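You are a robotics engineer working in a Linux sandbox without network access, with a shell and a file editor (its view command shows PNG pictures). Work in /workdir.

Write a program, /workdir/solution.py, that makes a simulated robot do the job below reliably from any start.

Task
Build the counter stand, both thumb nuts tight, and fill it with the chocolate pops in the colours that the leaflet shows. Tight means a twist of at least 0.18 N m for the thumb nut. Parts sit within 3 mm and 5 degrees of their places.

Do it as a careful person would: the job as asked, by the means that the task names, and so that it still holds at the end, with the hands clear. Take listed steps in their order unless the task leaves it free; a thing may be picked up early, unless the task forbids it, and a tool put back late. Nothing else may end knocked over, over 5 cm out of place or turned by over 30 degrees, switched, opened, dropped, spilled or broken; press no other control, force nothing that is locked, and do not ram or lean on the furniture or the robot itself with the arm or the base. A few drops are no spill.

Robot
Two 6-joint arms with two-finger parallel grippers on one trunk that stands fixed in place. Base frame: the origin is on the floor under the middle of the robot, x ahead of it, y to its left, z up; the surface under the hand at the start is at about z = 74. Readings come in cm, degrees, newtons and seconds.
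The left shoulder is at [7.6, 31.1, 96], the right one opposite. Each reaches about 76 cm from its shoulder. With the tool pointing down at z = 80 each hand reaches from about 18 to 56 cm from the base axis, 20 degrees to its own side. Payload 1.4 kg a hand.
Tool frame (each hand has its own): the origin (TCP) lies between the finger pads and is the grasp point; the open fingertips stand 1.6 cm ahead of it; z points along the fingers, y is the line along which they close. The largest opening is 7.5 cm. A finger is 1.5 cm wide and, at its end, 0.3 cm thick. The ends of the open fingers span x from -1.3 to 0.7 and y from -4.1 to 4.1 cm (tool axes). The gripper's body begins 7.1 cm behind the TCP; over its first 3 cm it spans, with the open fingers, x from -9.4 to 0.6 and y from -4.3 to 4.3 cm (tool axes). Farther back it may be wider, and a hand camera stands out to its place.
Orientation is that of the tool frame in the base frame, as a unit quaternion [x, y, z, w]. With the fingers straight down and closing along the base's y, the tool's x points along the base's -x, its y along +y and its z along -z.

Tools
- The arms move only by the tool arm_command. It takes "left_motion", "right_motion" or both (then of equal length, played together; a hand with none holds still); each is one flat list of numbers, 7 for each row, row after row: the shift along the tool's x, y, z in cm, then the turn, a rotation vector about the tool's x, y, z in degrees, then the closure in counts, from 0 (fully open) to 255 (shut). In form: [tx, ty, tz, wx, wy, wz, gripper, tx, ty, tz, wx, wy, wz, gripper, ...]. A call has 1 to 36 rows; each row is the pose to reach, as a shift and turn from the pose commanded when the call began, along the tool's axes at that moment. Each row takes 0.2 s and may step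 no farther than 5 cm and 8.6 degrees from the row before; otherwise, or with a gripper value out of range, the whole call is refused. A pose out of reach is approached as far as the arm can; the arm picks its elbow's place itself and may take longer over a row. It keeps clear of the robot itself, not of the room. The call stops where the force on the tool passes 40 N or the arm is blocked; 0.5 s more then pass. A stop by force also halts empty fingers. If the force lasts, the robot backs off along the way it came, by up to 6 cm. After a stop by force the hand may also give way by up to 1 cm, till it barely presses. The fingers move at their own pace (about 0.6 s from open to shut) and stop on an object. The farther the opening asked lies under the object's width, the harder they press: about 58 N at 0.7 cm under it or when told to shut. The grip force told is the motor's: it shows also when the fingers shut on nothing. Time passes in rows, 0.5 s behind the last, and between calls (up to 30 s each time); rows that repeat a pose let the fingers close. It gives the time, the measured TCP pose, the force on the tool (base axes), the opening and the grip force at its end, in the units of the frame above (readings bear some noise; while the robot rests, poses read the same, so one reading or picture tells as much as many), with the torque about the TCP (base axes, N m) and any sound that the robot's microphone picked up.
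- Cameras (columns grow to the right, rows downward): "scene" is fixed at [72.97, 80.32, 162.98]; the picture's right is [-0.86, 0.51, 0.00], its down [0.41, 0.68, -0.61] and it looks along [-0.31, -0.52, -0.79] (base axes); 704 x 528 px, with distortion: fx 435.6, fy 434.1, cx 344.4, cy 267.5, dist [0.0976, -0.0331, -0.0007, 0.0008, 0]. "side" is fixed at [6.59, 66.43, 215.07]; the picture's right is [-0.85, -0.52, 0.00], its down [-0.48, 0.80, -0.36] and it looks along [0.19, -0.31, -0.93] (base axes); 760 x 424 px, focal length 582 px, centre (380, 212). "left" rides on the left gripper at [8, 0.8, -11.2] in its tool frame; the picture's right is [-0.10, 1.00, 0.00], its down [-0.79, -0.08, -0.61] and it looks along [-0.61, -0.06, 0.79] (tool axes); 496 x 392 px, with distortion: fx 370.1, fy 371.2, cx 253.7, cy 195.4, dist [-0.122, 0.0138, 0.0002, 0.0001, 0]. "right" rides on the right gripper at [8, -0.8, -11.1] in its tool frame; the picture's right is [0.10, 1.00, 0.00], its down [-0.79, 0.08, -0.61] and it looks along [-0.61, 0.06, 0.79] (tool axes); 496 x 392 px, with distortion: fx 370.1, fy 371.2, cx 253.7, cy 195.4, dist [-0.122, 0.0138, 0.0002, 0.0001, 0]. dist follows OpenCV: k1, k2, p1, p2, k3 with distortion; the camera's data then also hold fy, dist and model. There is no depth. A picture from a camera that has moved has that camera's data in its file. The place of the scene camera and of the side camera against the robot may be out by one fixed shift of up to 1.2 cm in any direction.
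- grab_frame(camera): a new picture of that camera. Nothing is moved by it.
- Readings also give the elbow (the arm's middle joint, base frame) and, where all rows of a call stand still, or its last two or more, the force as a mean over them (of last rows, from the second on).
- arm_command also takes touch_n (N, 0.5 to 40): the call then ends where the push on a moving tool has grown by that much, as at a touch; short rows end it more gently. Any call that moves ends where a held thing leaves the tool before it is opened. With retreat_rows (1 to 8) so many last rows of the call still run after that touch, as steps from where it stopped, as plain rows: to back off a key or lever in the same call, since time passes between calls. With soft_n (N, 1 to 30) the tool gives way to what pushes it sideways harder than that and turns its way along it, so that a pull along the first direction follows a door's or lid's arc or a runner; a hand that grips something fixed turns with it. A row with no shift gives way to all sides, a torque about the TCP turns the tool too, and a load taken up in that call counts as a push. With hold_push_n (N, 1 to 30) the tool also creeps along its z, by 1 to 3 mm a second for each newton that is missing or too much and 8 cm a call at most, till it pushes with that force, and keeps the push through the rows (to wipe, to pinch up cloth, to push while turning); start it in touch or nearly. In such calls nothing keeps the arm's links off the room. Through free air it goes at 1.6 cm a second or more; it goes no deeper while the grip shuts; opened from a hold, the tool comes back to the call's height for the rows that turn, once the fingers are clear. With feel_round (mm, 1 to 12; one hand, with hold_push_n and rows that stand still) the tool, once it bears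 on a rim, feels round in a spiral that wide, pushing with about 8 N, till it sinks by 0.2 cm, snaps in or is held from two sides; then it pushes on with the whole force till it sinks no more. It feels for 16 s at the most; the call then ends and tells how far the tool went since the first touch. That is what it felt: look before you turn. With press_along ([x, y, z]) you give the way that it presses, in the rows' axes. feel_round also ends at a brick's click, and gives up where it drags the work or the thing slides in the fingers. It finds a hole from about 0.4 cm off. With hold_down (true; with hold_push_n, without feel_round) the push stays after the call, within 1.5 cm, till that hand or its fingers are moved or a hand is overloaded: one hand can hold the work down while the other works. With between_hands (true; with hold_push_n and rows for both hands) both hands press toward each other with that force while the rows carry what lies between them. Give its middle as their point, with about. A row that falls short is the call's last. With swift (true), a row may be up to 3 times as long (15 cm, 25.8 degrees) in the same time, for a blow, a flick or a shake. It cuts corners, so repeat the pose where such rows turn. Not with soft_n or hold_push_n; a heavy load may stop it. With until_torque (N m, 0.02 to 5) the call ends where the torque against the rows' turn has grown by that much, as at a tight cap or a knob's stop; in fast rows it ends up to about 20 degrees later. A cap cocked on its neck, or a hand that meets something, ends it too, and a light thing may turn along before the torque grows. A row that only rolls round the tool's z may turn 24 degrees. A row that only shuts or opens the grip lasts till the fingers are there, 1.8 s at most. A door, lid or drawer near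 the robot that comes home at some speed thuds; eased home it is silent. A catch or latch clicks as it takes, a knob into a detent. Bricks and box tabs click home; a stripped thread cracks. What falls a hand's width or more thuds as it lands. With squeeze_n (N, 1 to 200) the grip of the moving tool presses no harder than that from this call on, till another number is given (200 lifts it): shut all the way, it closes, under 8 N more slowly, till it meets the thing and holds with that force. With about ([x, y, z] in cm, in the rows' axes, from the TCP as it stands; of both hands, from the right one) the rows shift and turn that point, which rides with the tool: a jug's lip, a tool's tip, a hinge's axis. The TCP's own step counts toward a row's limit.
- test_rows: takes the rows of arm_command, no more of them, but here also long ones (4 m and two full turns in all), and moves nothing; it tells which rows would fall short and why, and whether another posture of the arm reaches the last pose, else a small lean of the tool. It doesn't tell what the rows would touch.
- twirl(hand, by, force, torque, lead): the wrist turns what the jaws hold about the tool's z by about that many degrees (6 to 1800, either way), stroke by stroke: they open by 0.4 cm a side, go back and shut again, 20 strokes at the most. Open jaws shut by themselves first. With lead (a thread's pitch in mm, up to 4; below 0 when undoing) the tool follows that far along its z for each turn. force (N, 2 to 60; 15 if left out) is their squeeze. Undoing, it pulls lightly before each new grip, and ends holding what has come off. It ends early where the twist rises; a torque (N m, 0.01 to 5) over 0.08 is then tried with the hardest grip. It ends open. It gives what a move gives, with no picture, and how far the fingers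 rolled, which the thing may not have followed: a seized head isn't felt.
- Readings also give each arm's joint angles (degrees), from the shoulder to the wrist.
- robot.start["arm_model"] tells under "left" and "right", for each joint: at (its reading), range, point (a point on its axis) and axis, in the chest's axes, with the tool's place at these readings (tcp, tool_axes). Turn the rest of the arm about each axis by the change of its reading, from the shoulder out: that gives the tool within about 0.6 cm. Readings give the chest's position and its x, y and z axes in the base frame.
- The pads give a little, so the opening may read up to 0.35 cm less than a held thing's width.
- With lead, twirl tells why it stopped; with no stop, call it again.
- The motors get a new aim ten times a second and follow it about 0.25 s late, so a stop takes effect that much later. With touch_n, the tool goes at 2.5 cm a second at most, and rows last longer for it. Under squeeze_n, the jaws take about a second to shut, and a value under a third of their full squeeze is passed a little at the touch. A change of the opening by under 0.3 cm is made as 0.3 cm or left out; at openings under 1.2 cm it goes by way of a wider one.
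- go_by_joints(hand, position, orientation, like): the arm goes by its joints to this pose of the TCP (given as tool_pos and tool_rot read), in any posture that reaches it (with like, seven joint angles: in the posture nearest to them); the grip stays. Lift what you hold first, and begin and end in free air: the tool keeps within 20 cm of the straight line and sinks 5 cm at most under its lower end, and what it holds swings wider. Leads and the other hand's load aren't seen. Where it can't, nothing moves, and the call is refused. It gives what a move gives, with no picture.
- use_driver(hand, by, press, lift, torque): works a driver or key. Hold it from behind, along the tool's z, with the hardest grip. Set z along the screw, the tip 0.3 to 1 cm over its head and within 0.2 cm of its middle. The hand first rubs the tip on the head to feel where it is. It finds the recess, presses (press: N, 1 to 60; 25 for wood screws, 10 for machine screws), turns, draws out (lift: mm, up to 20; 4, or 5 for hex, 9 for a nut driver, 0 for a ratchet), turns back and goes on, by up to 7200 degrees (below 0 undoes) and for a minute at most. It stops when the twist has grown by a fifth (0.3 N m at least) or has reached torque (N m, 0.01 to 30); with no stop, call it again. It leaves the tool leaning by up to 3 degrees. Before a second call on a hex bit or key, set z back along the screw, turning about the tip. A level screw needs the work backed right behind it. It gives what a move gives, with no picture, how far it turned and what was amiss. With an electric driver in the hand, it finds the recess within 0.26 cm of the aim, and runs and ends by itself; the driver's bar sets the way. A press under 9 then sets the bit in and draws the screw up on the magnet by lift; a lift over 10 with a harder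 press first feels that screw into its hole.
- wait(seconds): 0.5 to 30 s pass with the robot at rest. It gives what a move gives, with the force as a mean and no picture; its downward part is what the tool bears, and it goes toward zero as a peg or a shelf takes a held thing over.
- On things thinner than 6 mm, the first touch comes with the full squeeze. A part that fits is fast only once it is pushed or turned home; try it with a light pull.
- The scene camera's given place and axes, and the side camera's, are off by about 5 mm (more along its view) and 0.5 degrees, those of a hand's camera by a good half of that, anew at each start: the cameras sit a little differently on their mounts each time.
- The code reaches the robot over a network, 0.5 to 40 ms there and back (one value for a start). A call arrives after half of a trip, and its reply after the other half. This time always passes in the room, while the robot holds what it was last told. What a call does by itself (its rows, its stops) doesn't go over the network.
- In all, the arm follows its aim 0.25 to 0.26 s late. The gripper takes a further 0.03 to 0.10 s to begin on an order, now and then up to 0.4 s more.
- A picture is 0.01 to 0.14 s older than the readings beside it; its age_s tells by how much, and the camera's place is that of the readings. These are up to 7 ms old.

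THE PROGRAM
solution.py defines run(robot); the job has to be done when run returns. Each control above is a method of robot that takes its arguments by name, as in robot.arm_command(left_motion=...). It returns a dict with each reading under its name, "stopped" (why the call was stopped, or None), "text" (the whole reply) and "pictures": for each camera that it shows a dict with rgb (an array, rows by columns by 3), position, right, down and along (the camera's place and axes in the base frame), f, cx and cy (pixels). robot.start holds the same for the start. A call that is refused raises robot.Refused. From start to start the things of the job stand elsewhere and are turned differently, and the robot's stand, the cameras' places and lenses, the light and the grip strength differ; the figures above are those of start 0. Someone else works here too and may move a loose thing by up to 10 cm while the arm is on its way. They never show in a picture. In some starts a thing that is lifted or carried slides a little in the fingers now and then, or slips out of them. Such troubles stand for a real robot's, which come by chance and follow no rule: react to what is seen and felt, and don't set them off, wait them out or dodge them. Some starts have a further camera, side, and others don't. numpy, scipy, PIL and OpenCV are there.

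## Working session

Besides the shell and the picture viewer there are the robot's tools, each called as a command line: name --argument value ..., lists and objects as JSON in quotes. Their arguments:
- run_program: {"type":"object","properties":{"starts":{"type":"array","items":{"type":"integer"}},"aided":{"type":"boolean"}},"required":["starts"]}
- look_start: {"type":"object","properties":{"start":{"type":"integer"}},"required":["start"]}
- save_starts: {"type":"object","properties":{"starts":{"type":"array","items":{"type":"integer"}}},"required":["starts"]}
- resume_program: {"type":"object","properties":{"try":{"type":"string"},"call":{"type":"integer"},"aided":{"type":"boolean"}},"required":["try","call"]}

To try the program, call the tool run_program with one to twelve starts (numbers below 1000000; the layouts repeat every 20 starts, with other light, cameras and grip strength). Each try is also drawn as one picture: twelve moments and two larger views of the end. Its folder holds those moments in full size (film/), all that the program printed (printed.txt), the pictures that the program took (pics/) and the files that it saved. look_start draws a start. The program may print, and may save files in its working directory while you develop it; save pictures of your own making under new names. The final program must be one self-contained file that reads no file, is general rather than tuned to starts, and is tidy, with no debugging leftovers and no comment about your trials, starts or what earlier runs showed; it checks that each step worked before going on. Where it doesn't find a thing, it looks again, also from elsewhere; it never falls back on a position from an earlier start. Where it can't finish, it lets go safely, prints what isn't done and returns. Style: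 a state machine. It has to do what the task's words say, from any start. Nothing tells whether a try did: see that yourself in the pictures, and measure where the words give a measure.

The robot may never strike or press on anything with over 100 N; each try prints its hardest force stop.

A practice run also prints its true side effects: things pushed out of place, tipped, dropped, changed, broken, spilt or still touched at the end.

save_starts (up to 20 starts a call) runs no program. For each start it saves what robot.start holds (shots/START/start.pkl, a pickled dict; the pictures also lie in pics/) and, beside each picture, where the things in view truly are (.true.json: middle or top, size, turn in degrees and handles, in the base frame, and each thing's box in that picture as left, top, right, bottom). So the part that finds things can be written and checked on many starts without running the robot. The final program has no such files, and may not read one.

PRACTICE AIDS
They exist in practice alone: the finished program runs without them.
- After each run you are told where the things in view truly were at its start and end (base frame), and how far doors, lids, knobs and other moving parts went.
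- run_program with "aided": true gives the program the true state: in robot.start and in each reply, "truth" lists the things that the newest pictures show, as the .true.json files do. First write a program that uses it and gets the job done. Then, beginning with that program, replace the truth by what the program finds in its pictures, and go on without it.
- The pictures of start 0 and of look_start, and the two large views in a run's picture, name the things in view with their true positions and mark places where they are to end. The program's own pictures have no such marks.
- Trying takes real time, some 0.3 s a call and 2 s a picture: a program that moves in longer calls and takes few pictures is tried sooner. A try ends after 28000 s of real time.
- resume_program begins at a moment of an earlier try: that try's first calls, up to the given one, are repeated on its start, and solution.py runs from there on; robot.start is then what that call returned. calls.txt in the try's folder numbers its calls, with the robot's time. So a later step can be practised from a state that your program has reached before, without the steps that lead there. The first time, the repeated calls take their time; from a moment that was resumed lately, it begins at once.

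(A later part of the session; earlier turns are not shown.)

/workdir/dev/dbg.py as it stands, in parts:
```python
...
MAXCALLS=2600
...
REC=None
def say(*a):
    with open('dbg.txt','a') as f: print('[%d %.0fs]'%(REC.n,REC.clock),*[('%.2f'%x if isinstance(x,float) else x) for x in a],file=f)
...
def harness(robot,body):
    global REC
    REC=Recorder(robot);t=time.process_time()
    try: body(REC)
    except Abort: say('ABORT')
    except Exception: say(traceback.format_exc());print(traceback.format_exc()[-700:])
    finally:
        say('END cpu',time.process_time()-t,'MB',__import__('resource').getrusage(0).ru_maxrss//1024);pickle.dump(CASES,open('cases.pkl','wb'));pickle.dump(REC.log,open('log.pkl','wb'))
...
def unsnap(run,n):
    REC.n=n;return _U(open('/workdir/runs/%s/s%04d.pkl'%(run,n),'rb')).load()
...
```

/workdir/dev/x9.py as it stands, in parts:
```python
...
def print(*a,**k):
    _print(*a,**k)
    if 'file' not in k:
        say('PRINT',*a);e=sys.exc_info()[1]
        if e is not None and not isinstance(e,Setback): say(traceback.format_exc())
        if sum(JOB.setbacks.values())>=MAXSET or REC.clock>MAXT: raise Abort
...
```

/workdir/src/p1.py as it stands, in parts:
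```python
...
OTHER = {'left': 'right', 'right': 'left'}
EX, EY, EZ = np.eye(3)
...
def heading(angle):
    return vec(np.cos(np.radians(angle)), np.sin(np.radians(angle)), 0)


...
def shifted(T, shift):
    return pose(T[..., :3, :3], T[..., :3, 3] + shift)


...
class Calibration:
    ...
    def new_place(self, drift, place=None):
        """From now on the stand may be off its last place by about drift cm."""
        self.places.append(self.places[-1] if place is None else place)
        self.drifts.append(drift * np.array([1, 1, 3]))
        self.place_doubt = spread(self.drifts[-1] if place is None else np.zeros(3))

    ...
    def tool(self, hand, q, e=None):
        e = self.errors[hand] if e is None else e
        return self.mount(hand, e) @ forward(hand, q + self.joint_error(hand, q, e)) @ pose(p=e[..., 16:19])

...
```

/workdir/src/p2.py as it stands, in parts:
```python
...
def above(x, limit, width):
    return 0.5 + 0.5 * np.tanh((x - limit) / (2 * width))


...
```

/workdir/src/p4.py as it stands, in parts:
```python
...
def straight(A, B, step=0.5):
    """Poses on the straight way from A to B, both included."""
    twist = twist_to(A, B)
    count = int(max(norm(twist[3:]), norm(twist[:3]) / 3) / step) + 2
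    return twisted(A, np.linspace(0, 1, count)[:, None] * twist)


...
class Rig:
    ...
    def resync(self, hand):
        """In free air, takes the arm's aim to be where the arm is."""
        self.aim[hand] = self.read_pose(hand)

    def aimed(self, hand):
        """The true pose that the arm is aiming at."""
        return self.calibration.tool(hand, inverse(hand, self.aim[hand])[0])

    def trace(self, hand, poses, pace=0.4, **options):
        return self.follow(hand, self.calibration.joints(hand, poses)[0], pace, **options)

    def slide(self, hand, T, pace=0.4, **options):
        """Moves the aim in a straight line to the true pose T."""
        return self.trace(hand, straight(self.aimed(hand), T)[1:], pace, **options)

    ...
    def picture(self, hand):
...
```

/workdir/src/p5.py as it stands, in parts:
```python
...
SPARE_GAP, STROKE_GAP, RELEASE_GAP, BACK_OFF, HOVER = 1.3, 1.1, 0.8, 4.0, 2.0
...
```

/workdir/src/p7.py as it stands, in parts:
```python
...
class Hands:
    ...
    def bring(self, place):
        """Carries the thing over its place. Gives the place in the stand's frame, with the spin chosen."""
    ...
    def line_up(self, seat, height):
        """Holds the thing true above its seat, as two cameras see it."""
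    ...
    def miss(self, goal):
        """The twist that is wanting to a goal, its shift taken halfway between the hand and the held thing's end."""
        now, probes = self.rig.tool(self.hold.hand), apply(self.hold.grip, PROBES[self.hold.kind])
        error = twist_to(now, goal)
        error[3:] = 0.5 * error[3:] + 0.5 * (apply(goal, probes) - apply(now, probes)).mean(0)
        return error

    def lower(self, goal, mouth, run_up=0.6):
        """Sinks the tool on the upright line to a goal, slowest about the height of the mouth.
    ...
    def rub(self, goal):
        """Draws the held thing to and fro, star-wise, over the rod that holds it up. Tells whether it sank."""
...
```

```bash
cd /workdir; cat dev/dbg.py; cat dev/x9.py; cat dev/x12.py; cat dev/build.sh; cat dev/ed.py; cat dev/lg.py
```

```text
# ---- development harness
import pickle,time,traceback
np.set_printoptions(precision=2,suppress=True,linewidth=220)
cv2.setNumThreads(1)
class Abort(BaseException): pass
MAXCALLS=2600
class Recorder:
    def __init__(s,robot):
        s._r=robot;s.start=robot.start;s.Refused=robot.Refused;s.log=[('start',{},robot.start)];s.n=0;s.mark=0;s.truth={};s.clock=robot.start.get('clock',0);s.take(robot.start)
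    def take(s,r):
        s.clock=r.get('clock',s.clock)
        if r.get('truth'): s.last_truth=r['truth']
    def __getattr__(s,name):
        f=getattr(s._r,name)
        def call(**k):
            if s.n>MAXCALLS or s.n>getattr(s,'mark',0)+330: raise Abort
            r=f(**k);s.n+=1;s.take(r);d=dict(r)
            if d.get('pictures'): d['pictures']={c:{**p,'rgb':cv2.imencode('.png',p['rgb'])[1]} for c,p in d['pictures'].items()}
            s.log.append((name,k,d))
            if r.get('stopped'): say('STOP',r['stopped'])
            if 'out of reach' in r.get('text',''): say('SHORT',[l[-120:] for l in r['text'].splitlines() if 'out of reach' in l])
            if any(w in r.get('text','').lower() for w in('sound','hear','thud','click','crack')): say('TEXT',[l for l in r['text'].splitlines() if any(w in l.lower() for w in('sound','hear','thud','click','crack'))])
            return r
        return call
REC=None
def say(*a):
    with open('dbg.txt','a') as f: print('[%d %.0fs]'%(REC.n,REC.clock),*[('%.2f'%x if isinstance(x,float) else x) for x in a],file=f)
def overlay(p,items,name,centre=None,Z=2):
    im=cv2.cvtColor(np.clip((p.rgb/255.)**.8*255,0,255).astype(np.uint8),cv2.COLOR_RGB2BGR);im=cv2.resize(im,None,fx=Z,fy=Z,interpolation=cv2.INTER_CUBIC)
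    for shape,T,col in items:
        for piece in shape:
            P,N=outline(piece,T,p.eye)
            for u in p.project(P[p.sees(P)]): cv2.circle(im,tuple(int(v) for v in((u+.5)*Z-.5)*16),18,col,-1,cv2.LINE_AA,4)
    cv2.imwrite('d%04d_%s.jpg'%(REC.n,name),im,[1,92])
def harness(robot,body):
    global REC
    REC=Recorder(robot);t=time.process_time()
    try: body(REC)
    except Abort: say('ABORT')
    except Exception: say(traceback.format_exc());print(traceback.format_exc()[-700:])
    finally:
        say('END cpu',time.process_time()-t,'MB',__import__('resource').getrusage(0).ru_maxrss//1024);pickle.dump(CASES,open('cases.pkl','wb'));pickle.dump(REC.log,open('log.pkl','wb'))
import io
class _P(pickle.Pickler):
    def persistent_id(s,o):
        if isinstance(o,type) and o.__name__ in globals() and globals()[o.__name__] is o and o.__name__ not in('Rotation',): return o.__name__
        if o is Calibration.Sight: return 'Sight'
        if isinstance(o,Recorder): return 'REC'
        if isinstance(o,Picture): return 'PIC'
class _U(pickle.Unpickler):
    def persistent_load(s,n): return REC if n=='REC' else None if n=='PIC' else Calibration.Sight if n=='Sight' else globals()[n]
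def snap(o,rig):
    r=rig.reply;rig.reply={k:v for k,v in r.items() if k!='pictures'};_P(open('s%04d.pkl'%REC.n,'wb')).dump(o);rig.reply=r
def unsnap(run,n):
    REC.n=n;return _U(open('/workdir/runs/%s/s%04d.pkl'%(run,n),'rb')).load()
def tell(name,near=None,stand=None):
    """true centre of a thing in the true stand frame"""
    T=[t for r in REC.log[-3:] for t in r[2].get('truth') or []][::-1];b=[t for t in T if t['name']=='stand base']
    if not b: return None
    S=flat(*b[0]['centre'][:2],b[0]['yaw']+90);C=[(apply(inv(S),np.array(t['centre'],float)),t['tilt'],t['yaw']) for t in T if name in t['name']]
    return min(C,key=lambda c:norm(c[0]-near)) if C else None
def wrap(cls,name,after=None,before=None):
    f=getattr(cls,name) if cls else globals()[name]
    def g(*a,**k):
        m=before and before(*a,**k);r=f(*a,**k);after and after(r,m,*a,**k);return r
    setattr(cls,name,g) if cls else globals().__setitem__(name,g)
wrap(None,'fit_camera',lambda r,C,p,shape,T,reach:say(' cam',p.hand,'reach %d'%reach,r[2].sum(),len(r[2]),twist_to(C,p.camera)),lambda p,*a:p.camera)
def _refit(r,m,P,kind,T,*a):
    say(' refit',kind,twist_to(T,r[0]),float(r[1]))
    for p in P: overlay(p,[(SHAPES[kind],r[0],(0,0,255))]+([(BASE_SHAPE,p.camera@inv(p.on_stand),(255,255,0))] if p.on_stand is not None else []),p.hand)
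wrap(None,'refit',_refit)
def _slide(r,m,g,h,T,*a,**k): say('  slide',h,'aim-now',twist_to(g.tool(h),g.aimed(h)),'at',g.tool(h)[:3,3],'F',np.array(g.reply[h+'_wrist_force']).round(0))
wrap(Rig,'slide',_slide)
wrap(Rig,'set_gap',lambda r,m,g,h,*a,**k:say('  gap',h,a,r,g.reply[h+'_gripper_force']))
CASES=[]
def _numbered(r,m,g,h): r.n=len(REC.log)-1
wrap(Rig,'picture',_numbered)
def _case(r,m,P,kind,T,doubt,reach):
    f=sys._getframe(1);names=[]
    while f and len(names)<12: names.append(f.f_code.co_name);f=f.f_back
    names=[n for n in names if n!='g']
    CASES.append(dict(n=len(REC.log)-1,who=names[:3],kind=kind,T=T,doubt=doubt,reach=reach,result=r,stand=JOB.scene.stand,tool={h:JOB.rig.tool(h) for h in HANDS},solids=[tuple(s) for s in JOB.scene.solids()],
        pics=[dict(n=p.n,hand=p.hand,q=p.q,gap=p.gap,camera=p.camera,doubt=p.doubt,blockers=p.blockers,on_stand=p.on_stand,tones=list(p.lens.table_tones)) for p in P]))
    if len(CASES)%10==0: pickle.dump(CASES,open('cases.pkl','wb'))
import sys
wrap(None,'refit',_case)
wrap(Job,'run',None,lambda j,s:globals().__setitem__('JOB',j))
def _state(name):
    def before(j):
        REC.mark=REC.n
        if REC.clock>MAXT: raise Abort
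        say('STATE',name,j.slot and (j.slot.kind,j.slot.x,float(j.slot.y)));snap(j,j.rig)
        if name=='drag': say('PLAN drag',j.thing.kind,j.thing.point,j.plan.shift,'tilt %.0f'%angle_between(j.plan.first[:3,2],-EZ))
        if name=='pick': say('PLAN',j.thing.kind,j.thing.point,j.plan.hand,float(j.plan.merit),'relay' if j.resting else '','w',j.plan.width,'tilt %.0f'%angle_between((j.thing.pose@inv(j.plan.grip))[:3,2],-EZ),'%.0f'%angle_between((j.plan.target@inv(j.plan.grip))[:3,2],-EZ))
    def after(r,m,j):
        if name=='survey': say('STOCK',[(t.kind,t.point.round(1).tolist(),round(float(t.merit),2)) for t in j.scene.loose],len(j.scene.spots),[t.kind for t in j.awkward],''.join(s.kind[0] for s in j.slots))
    wrap(Job,name,after,before);getattr(Job,name).__name__=name
for _n in 'survey drag pick set_down put put_aside screw recover check finish'.split(): _state(_n)
wrap(Job,'seen_at',lambda r,m,j,slot,seat,P:say('SEEN',slot.kind,r[0].point-seat[:3,3],'tilt %.1f'%angle_between(r[0].pose[:3,2],EZ),float(r[0].merit),bool(r[1]),'TRUE',tell(slot.kind,r[0].point-2.95*EZ*(slot.kind in FLAVOURS))))
def _route(r,m,g,h,goal,solids):
    if r is None: say('NOROUTE',h,g.q(h),goal,g.room(h,np.array([g.q(h),goal]),solids));_P(open('route%04d.pkl'%REC.n,'wb')).dump((h,goal,solids,{k:v for k,v in g.reply.items() if k!='pictures'},g.load,g.calibration))
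wrap(Rig,'route',_route)
def _true(H):
    T=inv(H.scene.stand)@H.rig.tool(H.hold.hand)@H.hold.grip;c=apply(T,-2.95*EZ*(H.hold.kind in FLAVOURS));return c,'%.1f'%angle_between(T[:3,2],EZ),'TRUE',tell(H.hold.kind,c)
wrap(Hands,'measure',lambda r,m,H,P:say(' MEAS',*_true(H)))
wrap(Hands,'lower',lambda r,m,H,goal,mouth,*a:say('LOWER',H.hold.kind,float(r),'mouth',float(mouth),twist_to(H.rig.tool(H.hold.hand),goal),*_true(H)))
wrap(Hands,'station_watcher',lambda r,m,H,o:say(' WATCH',bool(crosswise(H.rig.calibration.camera(OTHER[H.hold.hand],H.rig.q(OTHER[H.hold.hand]))[:3,3],o,H.held_pose()[:3,3]).min()>.5)))
wrap(Hands,'in_socket',lambda r,m,H,s:say('INSOCK',bool(r)))
wrap(Hands,'rub',lambda r,m,H,g:say('RUB',r,*_true(H)))
wrap(Hands,'nut_height',lambda r,m,H,h,slot:say(' NUT',float(r),tell('nut',np.array(slot[1:4]))))
wrap(Hands,'wind',lambda r,m,H,h,first,c,span,p,i:say(' WIND',r,h,span,'tilt %.0f'%angle_between(first[:3,2],-EZ)))
wrap(Rig,'trace',lambda r,m,g,h,P,*a,**k:'until_torque' in k and say('  turn',twist_to(g.tool(h),P[-1]),'F',np.array(g.reply[h+'_wrist_force']).round(0),'Mz',g.twist(h),'gap',g.gap(h),g.reply[h+'_gripper_force']))
_print=print
def print(*a,**k):
    _print(*a,**k)
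    if 'file' not in k:
        say('PRINT',*a);e=sys.exc_info()[1]
        if e is not None and not isinstance(e,Setback): say(traceback.format_exc())
        if sum(JOB.setbacks.values())>=MAXSET or REC.clock>MAXT: raise Abort
MAXSET=9;MAXT=3000
RESUME=None
MODE='all'
def body(robot):
    if RESUME: j=unsnap(*RESUME[:2]);j.rig.reply=robot.start;j.run(getattr(j,RESUME[2]))
    else:
        j=Job(robot)
        if MODE=='pops':
            f=Job.survey
            def survey(j):
                r=f(j);j.slots=[s for s in j.slots if s.x<0];return r
            Job.survey=survey
        j.run(j.start)
def run(robot): harness(robot,body)
MAXSET=3;MAXT=9000
def body(robot):
    global JOB
    j=JOB=unsnap('026_start211',1065);j.rig.reply=robot.start;REC.mark=REC.n;H=j.hands;rig=j.rig;hold=H.hold;slot=j.slot
    seat=H.bring(j.place(slot));H.line_up(seat,2.5)
    def tilt(): return tell('nut',np.array(slot[1:4])+3*EZ)[1]
    say('tilt',tilt());g0=hold.grip.copy();res={}
    for a in (-11,11):
        hold.grip=turned(g0,a*EY,g0[:3,3]);rig.settle(hold.hand,H.above(seat,2.5),FINGERTIPS,0.2,3);rig.picture(hold.hand);res[a]=tilt();say('a',a,res[a])
    a=max(res,key=res.get);hold.grip=turned(g0,a*EY,g0[:3,3])
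    seat=H.insert(j.place(slot));say('in',tell('nut',np.array(slot[1:4])));H.let_go();rig.picture(hold.hand);say('free',tell('nut',np.array(slot[1:4])))
    j.scene.mounted[slot]=Thing('nut',seat)
    try: H.screw(slot);say('tight')
    except Setback as e: say('PRINT',e)
    say('end',tell('nut',np.array(slot[1:4])))
def run(robot): harness(robot,body)
#!/bin/bash
cd /workdir; cat src/p[0-9].py > solution.py
for f in "$@"; do cat dev/$f.py >> solution.py; done
python -m py_compile solution.py && wc -l solution.py
def sub(f,a,b,n=1):
    f='/workdir/'+(f if '/' in f else 'src/%s.py'%f);s=open(f).read();assert s.count(a)>=1,(f,a);open(f,'w').write(s.replace(a,b,n))
def cut(f,a,b,new):
    """replace from a up to (not including) b"""
    f='/workdir/'+(f if '/' in f else 'src/%s.py'%f);s=open(f).read();i=s.index(a);j=s.index(b,i+1) if b else len(s);open(f,'w').write(s[:i]+new+s[j:])
from lib import *
import io
class _U(pickle.Unpickler):
    def find_class(s,m,n): return ValueError if n=='Refused' else super().find_class(m,n)
    def persistent_load(s,n): return None if n in('REC','PIC') else Calibration.Sight if n=='Sight' else globals()[n]
def unsnap(run,n): return _U(open('/workdir/runs/%s/s%04d.pkl'%(run,n),'rb')).load()
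def log(run): return pickle.load(open('/workdir/runs/%s/log.pkl'%run,'rb'))
def pic(L,n,rig,off=0):
    """picture of call n with the calibration of rig"""
    n-=off;h=L[n][1]['camera'];d=dict(L[n][2]['pictures'][h]);d['rgb']=cv2.imdecode(d['rgb'],1)
    m=n
    while h+'_tool_pos' not in L[m][2]: m-=1
    rig.reply=L[m][2];rig.rested=True
    class R:
        def grab_frame(s,camera): return {'pictures':{h:d}}
    rig.robot=R();return rig.picture(h)
def crop(p,items,centre,half=2.5,size=400):
    u=p.project(centre[None])[0];r=half*p.lens.focal[0]/((centre-p.eye)@p.camera[:3,2]);Z=size/(2*r)
    M=np.array([[Z,0,size/2-Z*u[0]],[0,Z,size/2-Z*u[1]]]);im=cv2.warpAffine(bgr(p),M,(size,size),flags=cv2.INTER_CUBIC)
    for shape,T,col in items:
        for piece in shape:
            P,N=outline(piece,T,p.eye)
            for v in p.project(P[p.sees(P)]): cv2.circle(im,tuple(int(x) for x in (M@[*v,1])*16),18,col,-1,cv2.LINE_AA,4)
    return im
def snaps(run): return sorted(int(f[-8:-4]) for f in glob.glob('/workdir/runs/%s/s0*.pkl'%run))
```

```bash
cd /workdir; grep -n "ROD_TOP\|NUT_\|^ROUND\|SHELF_TOP" src/p2.py | head -20; for s in 211 184 208 214 198; do echo == $s; grep -E "STATE put .'nut|LOWER nut|RUB" runs/026_start$s/dbg.txt | cut -c1-60 | head -14; done
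```

```text
21:BASE_TOP, SOCKET, ROD_TOP = 2.2, 1.8, 9.4
22:PILLAR_HEIGHT, NUT_HEIGHT, NUT_WIDTH, SHELF_THICK = 5.0, 1.6, 2.8, 1.0
23:SHELF_TOP = BASE_TOP + PILLAR_HEIGHT + SHELF_THICK
40:ROUND = {'pillar': (1.2, PILLAR_HEIGHT / 2), 'nut': (NUT_WIDTH / 2, NUT_HEIGHT / 2)}
46:    'nut': [Piece(tube_corners(0, 0, 1.25, 0.15 - NUT_HEIGHT / 2, NUT_HEIGHT / 2 - 0.15), 0.15, 'metal', None, 0.15)],
== 211
[243 364s] STATE put ('nut', 4.2, 12.5)
[256 382s] LOWER nut 0.46 mouth 0.50 [-0.09  0.06  0.1  -0.0
[266 404s] RUB False [ 4.08 12.34 10.16] 1.0 TRUE (array([ 4
[280 418s] LOWER nut 0.42 mouth 0.50 [ 0.19  0.47  0.01 -0.0
[290 439s] RUB False [ 4.06 12.36 10.11] 1.5 TRUE (array([ 4
[305 455s] LOWER nut 0.06 mouth 0.50 [ 0.09  0.22  0.04 -0.0
[426 654s] STATE put ('nut', 4.2, 12.5)
[438 674s] LOWER nut 0.46 mouth 0.50 [ 0.35  1.05  0.32 -0.2
[443 684s] RUB True [ 4.29 12.47  9.7 ] 0.4 TRUE (array([ 4.
[446 687s] LOWER nut -0.07 mouth 0.50 [ 0.66  0.52 -0.11 -0.
[1048 1865s] LOWER nut -0.17 mouth 0.00 [ 0.76  0.56 -0.03 -
[1065 1884s] STATE put ('nut', 4.2, -12.5)
[1080 1913s] LOWER nut -0.32 mouth 0.50 [ 0.2   0.47  0.14 -
== 184
== 208
[247 433s] RUB True [ 3.85 12.57 11.92] 0.4 TRUE (array([ 3.
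[361 593s] RUB True [ 4.08 -0.14  7.84] 1.2 TRUE (array([ 4.
[391 651s] LOWER nut 0.14 mouth 0.00 [-0.1   0.44  0.   -0.1
[409 680s] STATE put ('nut', 4.2, 12.5)
[429 708s] LOWER nut 0.47 mouth 0.50 [ 0.05  1.11 -0.03 -0.1
[439 731s] RUB False [ 4.31 12.84 10.17] 0.7 TRUE (array([ 4
[454 750s] LOWER nut 0.43 mouth 0.50 [ 0.12  0.46 -0.04 -0.0
[464 773s] RUB False [ 4.37 12.78 10.16] 0.5 TRUE (array([ 4
[478 788s] LOWER nut 0.52 mouth 0.50 [ 0.36 -0.    0.12 -0.0
[488 812s] RUB False [ 4.18 12.66 10.23] 1.1 TRUE (array([ 4
[503 828s] LOWER nut 0.45 mouth 0.50 [-0.09  0.19  0.06 -0.0
[513 851s] RUB False [ 4.56 12.75 10.18] 1.5 TRUE (array([ 4
[529 868s] LOWER nut 0.05 mouth 0.50 [-0.04  0.13  0.32 -0.0
== 214
[315 466s] STATE put ('nut', 4.2, 12.5)
[328 486s] LOWER nut 0.43 mouth 0.50 [ 0.01  0.24 -0.07 -0.0
[338 509s] RUB False [ 4.26 12.94 10.14] 0.5 TRUE (array([ 4
[352 526s] LOWER nut 0.44 mouth 0.50 [ 0.1   0.28 -0.08 -0.0
[362 548s] RUB False [ 4.29 12.67 10.12] 0.5 TRUE (array([ 4
[377 566s] LOWER nut 0.39 mouth 0.50 [ 0.01  0.09 -0.01 -0.0
[387 589s] RUB False [ 4.28 12.6  10.11] 0.5 TRUE (array([ 4
[403 609s] LOWER nut 0.38 mouth 0.50 [ 0.05  0.37  0.19 -0.0
[413 631s] RUB False [ 4.44 12.69 10.07] 0.3 TRUE (array([ 4
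[429 648s] LOWER nut 0.41 mouth 0.50 [-0.15  0.36  0.03 -0.1
[439 670s] RUB False [ 4.25 12.81 10.13] 0.5 TRUE (array([ 4
[445 680s] STATE put ('nut', 4.2, 12.5)
[459 704s] LOWER nut 0.54 mouth 0.50 [-0.05  0.08 -0.13 -0.0
[469 727s] RUB False [ 4.38 12.73 10.21] 0.6 TRUE (array([ 4
== 198
[222 345s] RUB False [4.33 0.03 8.22] 0.8 TRUE (array([ 4.3 
[252 387s] RUB True [ 4.05 -0.3   8.2 ] 0.4 TRUE (array([ 4.
[274 414s] STATE put ('nut', 4.2, 12.5)
[287 431s] LOWER nut 0.47 mouth 0.50 [-0.07 -0.04 -0.12  0.0
[297 453s] RUB False [ 4.35 12.69 10.17] 0.6 TRUE (array([ 4
[311 471s] LOWER nut 0.46 mouth 0.50 [ 0.    0.36  0.06 -0.1
[321 492s] RUB False [ 4.34 12.58 10.15] 1.1 TRUE (array([ 4
[336 512s] LOWER nut 0.46 mouth 0.50 [ 0.13  0.6   0.2  -0.1
[346 534s] RUB False [ 4.29 12.56 10.17] 1.5 TRUE (array([ 4
[361 552s] LOWER nut 0.46 mouth 0.50 [ 0.01  0.43 -0.12 -0.1
[371 574s] RUB False [ 4.47 12.65 10.15] 1.2 TRUE (array([ 4
[387 593s] LOWER nut 0.05 mouth 0.50 [-0.04  0.61  0.01 -0.0
[527 870s] STATE put ('nut', 4.2, -12.5)
[541 888s] LOWER nut 0.61 mouth 0.50 [ 0.01  0.14  0.06  0.0grep: runs/026_start184/dbg.txt: No such file or directory
```

```bash
cd /workdir; ls runs | grep 026 | tr '\n' ' '; cat > dev/x13.py <<'EOF'
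MAXSET=30;MAXT=9000;MAXCALLS=5000
FROM={214:('026_start214',315),208:('026_start208',409),198:('026_start198',274)}[WHICH]
def rubA(H,goal): return H.rub(goal)
def rubB(H,goal,press=0.4):
    rig,hand=H.rig,H.hold.hand
    top,misses=rig.tool(hand)[2,3],[np.zeros(3)]
    centre=shifted(rig.aimed(hand),(top-press-rig.aimed(hand)[2,3])*EZ);P=[]
    for turn,reach in enumerate(np.linspace(0.4,0.9,10)):
        rig.slide(hand,shifted(centre,reach*heading(165*turn)),0.07)
        P.append(-H.miss(goal)[3:5])
        if rig.tool(hand)[2,3]<top-0.2: break
        misses.append(H.miss(goal)[3:]*[1,1,0]);centre=shifted(centre,0.2*(misses[-1]+misses[-2]))
    say('XB',turn,np.array(P).ravel());return True
def rubE(H,goal):
    rig,hand=H.rig,H.hold.hand
    top=rig.tool(hand)[2,3];aim=rig.aimed(hand);aim=shifted(aim,(top-aim[2,3])*EZ);P=[]
    for k in range(1,13):
        want=0.085*np.sqrt(k)*heading(137.5*k)
        up,down=shifted(aim,want+0.8*EZ),shifted(aim,want-1.0*EZ)
        rig.trace(hand,np.concatenate([straight(rig.aimed(hand),up),straight(up,down)]),0.15)
        P.append(np.r_[-H.miss(goal)[3:5]-want[:2]])
        if rig.tool(hand)[2,3]<top-0.2: break
        aim=shifted(aim,0.5*(H.miss(goal)[3:]+want)*[1,1,0])
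    say('XE',k,np.array(P).ravel());return True
def body(robot):
    global JOB
    j=JOB=unsnap(*FROM);j.rig.reply=robot.start;REC.mark=REC.n;H=j.hands;rig=j.rig;hold=H.hold;slot=j.slot;hand=hold.hand
    place=j.place(slot);seat=H.bring(place);mouth=place.entry
    def base():
        rig.picture(OTHER[hand]);b=[t for t in REC.last_truth if t['name']=='stand base'];return b and (b[0]['centre'],b[0]['yaw'])
    for name,f in (('B',rubB),('E',rubE),('A',rubA)):
        H.line_up(seat,mouth+HOVER);say('XBASE',base())
        for a in range(0,360,60):
            REC.mark=REC.n
            goal=shifted(H.above(seat,0),0.17*heading(a));rig.resync(hand)
            left=first=H.lower(goal,mouth)
            if left>0.22:
                f(H,goal);left=H.lower(goal,mouth,0)
            say('XRES',name,a,float(first),float(left),H.miss(H.above(seat,0))[3:5])
            rig.slide(hand,shifted(goal,(mouth+HOVER)*EZ),0.2)
        say('XBASE',base());j.scene.calibration.new_place(0.3)
def run(robot): harness(robot,body)
EOF
echo "WHICH=214" > dev/w.py; dev/build.sh dbg w x13
```

```text
026_start196 026_start197 026_start198 026_start199 026_start200 026_start201 026_start202 026_start208 026_start209 026_start211 026_start213 026_start214 2666 solution.py
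```

resume_program --try "026_start214" --call 315 --aided true

```text
start 214: the program ran to its end; ended at 1000 s after 371 calls; force stops 0; side effects: pop nut is still touched; picture: runs/028_start214/film.png
truly, at the start (base frame, cm): stand base middle [49.0, 25.0, 78.7], turned -90.0 degrees; stand shelf middle [37.1, 23.2, 76.6], turned -87.0 degrees; wooden pillar middle [59.1, 16.7, 76.5], turned 66.0 degrees; wooden pillar middle [50.9, 3.0, 76.5], turned 19.0 degrees; milk chocolate pop middle [46.6, 48.3, 74.9], turned 101.0 degrees; white chocolate pop middle [40.1, -20.9, 74.9], turned 111.0 degrees; ruby chocolate pop middle [51.4, -19.5, 74.9], turned 60.0 degrees; milk chocolate pop middle [63.5, 27.2, 74.9], turned -172.0 degrees; white chocolate pop middle [33.8, 44.5, 74.9], turned 121.0 degrees; ruby chocolate pop middle [47.7, -13.0, 74.9], turned -110.0 degrees; milk chocolate pop middle [76.2, 48.7, 74.9], turned 52.0 degrees; white chocolate pop middle [66.2, 44.5, 74.9], turned -177.0 degrees; ruby chocolate pop middle [68.0, -15.5, 74.9], turned -65.0 degrees; thumb nut middle [48.0, 71.1, 74.8], turned 69.0 degrees; thumb nut middle [44.0, 4.9, 74.8], turned 173.0 degrees; drying block middle [48.3, -6.3, 75.3], turned -93.0 degrees
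truly, at the end (base frame, cm): stand base middle [48.6, 25.1, 78.7], turned -88.0 degrees; stand shelf middle [52.8, 25.2, 82.6], turned 91.0 degrees; wooden pillar middle [53.2, 12.7, 78.7], turned 57.0 degrees; wooden pillar middle [52.4, 37.7, 78.7], turned 63.0 degrees; milk chocolate pop middle [46.6, 48.3, 74.9], turned 101.0 degrees; white chocolate pop middle [40.1, -20.9, 74.9], turned 111.0 degrees; ruby chocolate pop middle [51.4, -19.5, 74.9], turned 60.0 degrees; milk chocolate pop middle [63.5, 27.2, 74.9], turned -172.0 degrees; white chocolate pop middle [33.8, 44.5, 74.9], turned 121.0 degrees; ruby chocolate pop middle [47.7, -13.0, 74.9], turned -110.0 degrees; milk chocolate pop middle [64.3, 52.1, 74.9], turned 165.0 degrees; white chocolate pop middle [65.7, 41.1, 74.9], turned -176.0 degrees; ruby chocolate pop middle [68.0, -15.5, 74.9], turned -65.0 degrees; thumb nut middle [48.0, 71.1, 74.8], turned 69.0 degrees; thumb nut middle [52.6, 37.6, 86.1], turned -170.0 degrees; shelf rest middle [37.1, 23.2, 74.6], turned -87.0 degrees
```

```bash
cd /workdir; grep -E "\] X" runs/028_start214/dbg.txt | cut -c1-200
```

```text
[321 478s] XBASE ([49.0, 25.0, 78.7], -90.0)
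[338 506s] XB 8 [ 0.16  0.05  0.23  0.08  0.29 -0.13  0.08  0.22  0.11 -0.16  0.07  0.19  0.11 -0.24 -0.07  0.43 -0.32 -0.2 ]
[342 510s] XRES B 0 0.46 -0.04 [0.07 0.06]
[360 542s] XB 9 [ 0.34  0.04 -0.24  0.08  0.36 -0.19 -0.28  0.12  0.18 -0.46 -0.16  0.52  0.01 -0.5   0.23  0.74 -0.32 -0.37  0.57  0.54]
[364 546s] XRES B 60 0.50 0.44 [-0.23 -0.23]
[385 581s] XB 9 [ 0.37 -0.02 -0.16 -0.07  0.26 -0.31 -0.16  0.07  0.11 -0.47 -0.05  0.39  0.02 -0.15 -0.01  0.72 -0.2  -0.34  0.51  0.39]
[388 585s] XRES B 120 0.43 0.46 [-0.36 -0.21]
[401 598s] XRES B 180 -0.05 -0.05 [0.18 0.06]
[422 633s] XB 9 [ 0.21 -0.03 -0.08  0.11  0.09 -0.23 -0.06  0.08  0.04 -0.46 -0.06  0.09 -0.01 -0.34 -0.06  0.77 -0.28 -0.06  0.46  0.4 ]
[425 636s] XRES B 240 0.41 0.47 [-0.38 -0.03]
[446 671s] XB 9 [ 0.33  0.02 -0.39 -0.05  0.2  -0.09 -0.22  0.25  0.14 -0.47 -0.2   0.51 -0.03 -0.43  0.11  0.79 -0.32 -0.47  0.57  0.51]
[450 676s] XRES B 300 0.49 0.48 [-0.44 -0.02]
[453 678s] XBASE ([48.8, 25.0, 78.7], -89.0)
[456 678s] XBASE ([48.8, 25.0, 78.7], -89.0)
[470 698s] XE 4 [-0.04 -0.05  0.02  0.02 -0.   -0.02 -0.09  0.09]
[473 701s] XRES E 0 0.40 -0.10 [0.04 0.07]
[485 715s] XE 1 [-0.14 -0.03]
[488 718s] XRES E 60 0.41 -0.07 [ 0.07 -0.  ]
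[499 731s] XE 1 [-0.02  0.07]
[503 735s] XRES E 120 0.42 -0.08 [ 0.14 -0.11]
[515 747s] XRES E 180 -0.04 -0.04 [ 0.17 -0.  ]
[537 787s] XE 12 [-0.14 -0.06  0.01  0.07  0.03 -0.05 -0.13 -0.01  0.    0.03 -0.   -0.07 -0.06  0.1   0.08 -0.    0.04 -0.02 -0.05  0.15 -0.01 -0.06 -0.07  0.13]
[539 789s] XRES E 240 0.37 0.37 [0.32 0.13]
[562 830s] XE 12 [-0.03 -0.04 -0.02  0.07  0.01 -0.05  0.02  0.04  0.05  0.03 -0.08 -0.14 -0.03  0.11  0.02 -0.04 -0.03 -0.07 -0.02  0.1   0.08 -0.04  0.03  0.08]
[565 832s] XRES E 300 0.37 0.32 [0.09 0.25]
[568 835s] XBASE ([48.7, 25.1, 78.7], -89.0)
[571 835s] XBASE ([48.7, 25.1, 78.7], -89.0)
[592 869s] XRES A 0 0.44 0.41 [-0.29 -0.11]
[614 903s] XRES A 60 0.44 0.40 [-0.21 -0.23]
[627 916s] XRES A 120 -0.04 -0.04 [ 0.07 -0.15]
[639 929s] XRES A 180 -0.02 -0.02 [0.13 0.01]
[661 963s] XRES A 240 0.43 0.39 [-0.1   0.03]
[683 997s] XRES A 300 0.42 0.38 [-0.22 -0.01]
[686 1000s] XBASE ([48.6, 25.1, 78.7], -88.0)
```

```bash
cd /workdir/dev; cat > tmp.py <<'EOF'
import glob,re,collections
R=collections.defaultdict(list)
for f in sorted(glob.glob('/workdir/runs/02[3-6]_*/dbg.txt')):
    kind=None;seq=''
    for l in open(f):
        m=re.search(r"STATE (\w+) \('(\w+)'",l)
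        if m:
            if kind and seq: R[kind].append(seq)
            kind=m.group(2) if m.group(1)=='put' else None;seq=''
        elif kind and 'RUB' in l: seq+='T' if 'RUB True' in l else 'F'
        elif kind and ' LOWER' in l and not seq: seq='.'
for k in('pillar','shelf','nut'): print(k,collections.Counter(R[k]).most_common())
EOF
python tmp.py
```

```text
pillar [('.', 71), ('.FFFFF', 1), ('.T', 1)]
shelf [('.', 15), ('.T', 11), ('.FT', 3), ('.TFFFFT', 1), ('.TF', 1), ('.TT', 1), ('.FTT', 1), ('.F', 1), ('.FTFTT', 1)]
nut [('.', 45), ('.T', 12), ('.FT', 4), ('.FFFF', 4), ('.F', 3), ('.FFT', 1), ('.FF', 1), ('.FFFFF', 1)]
```

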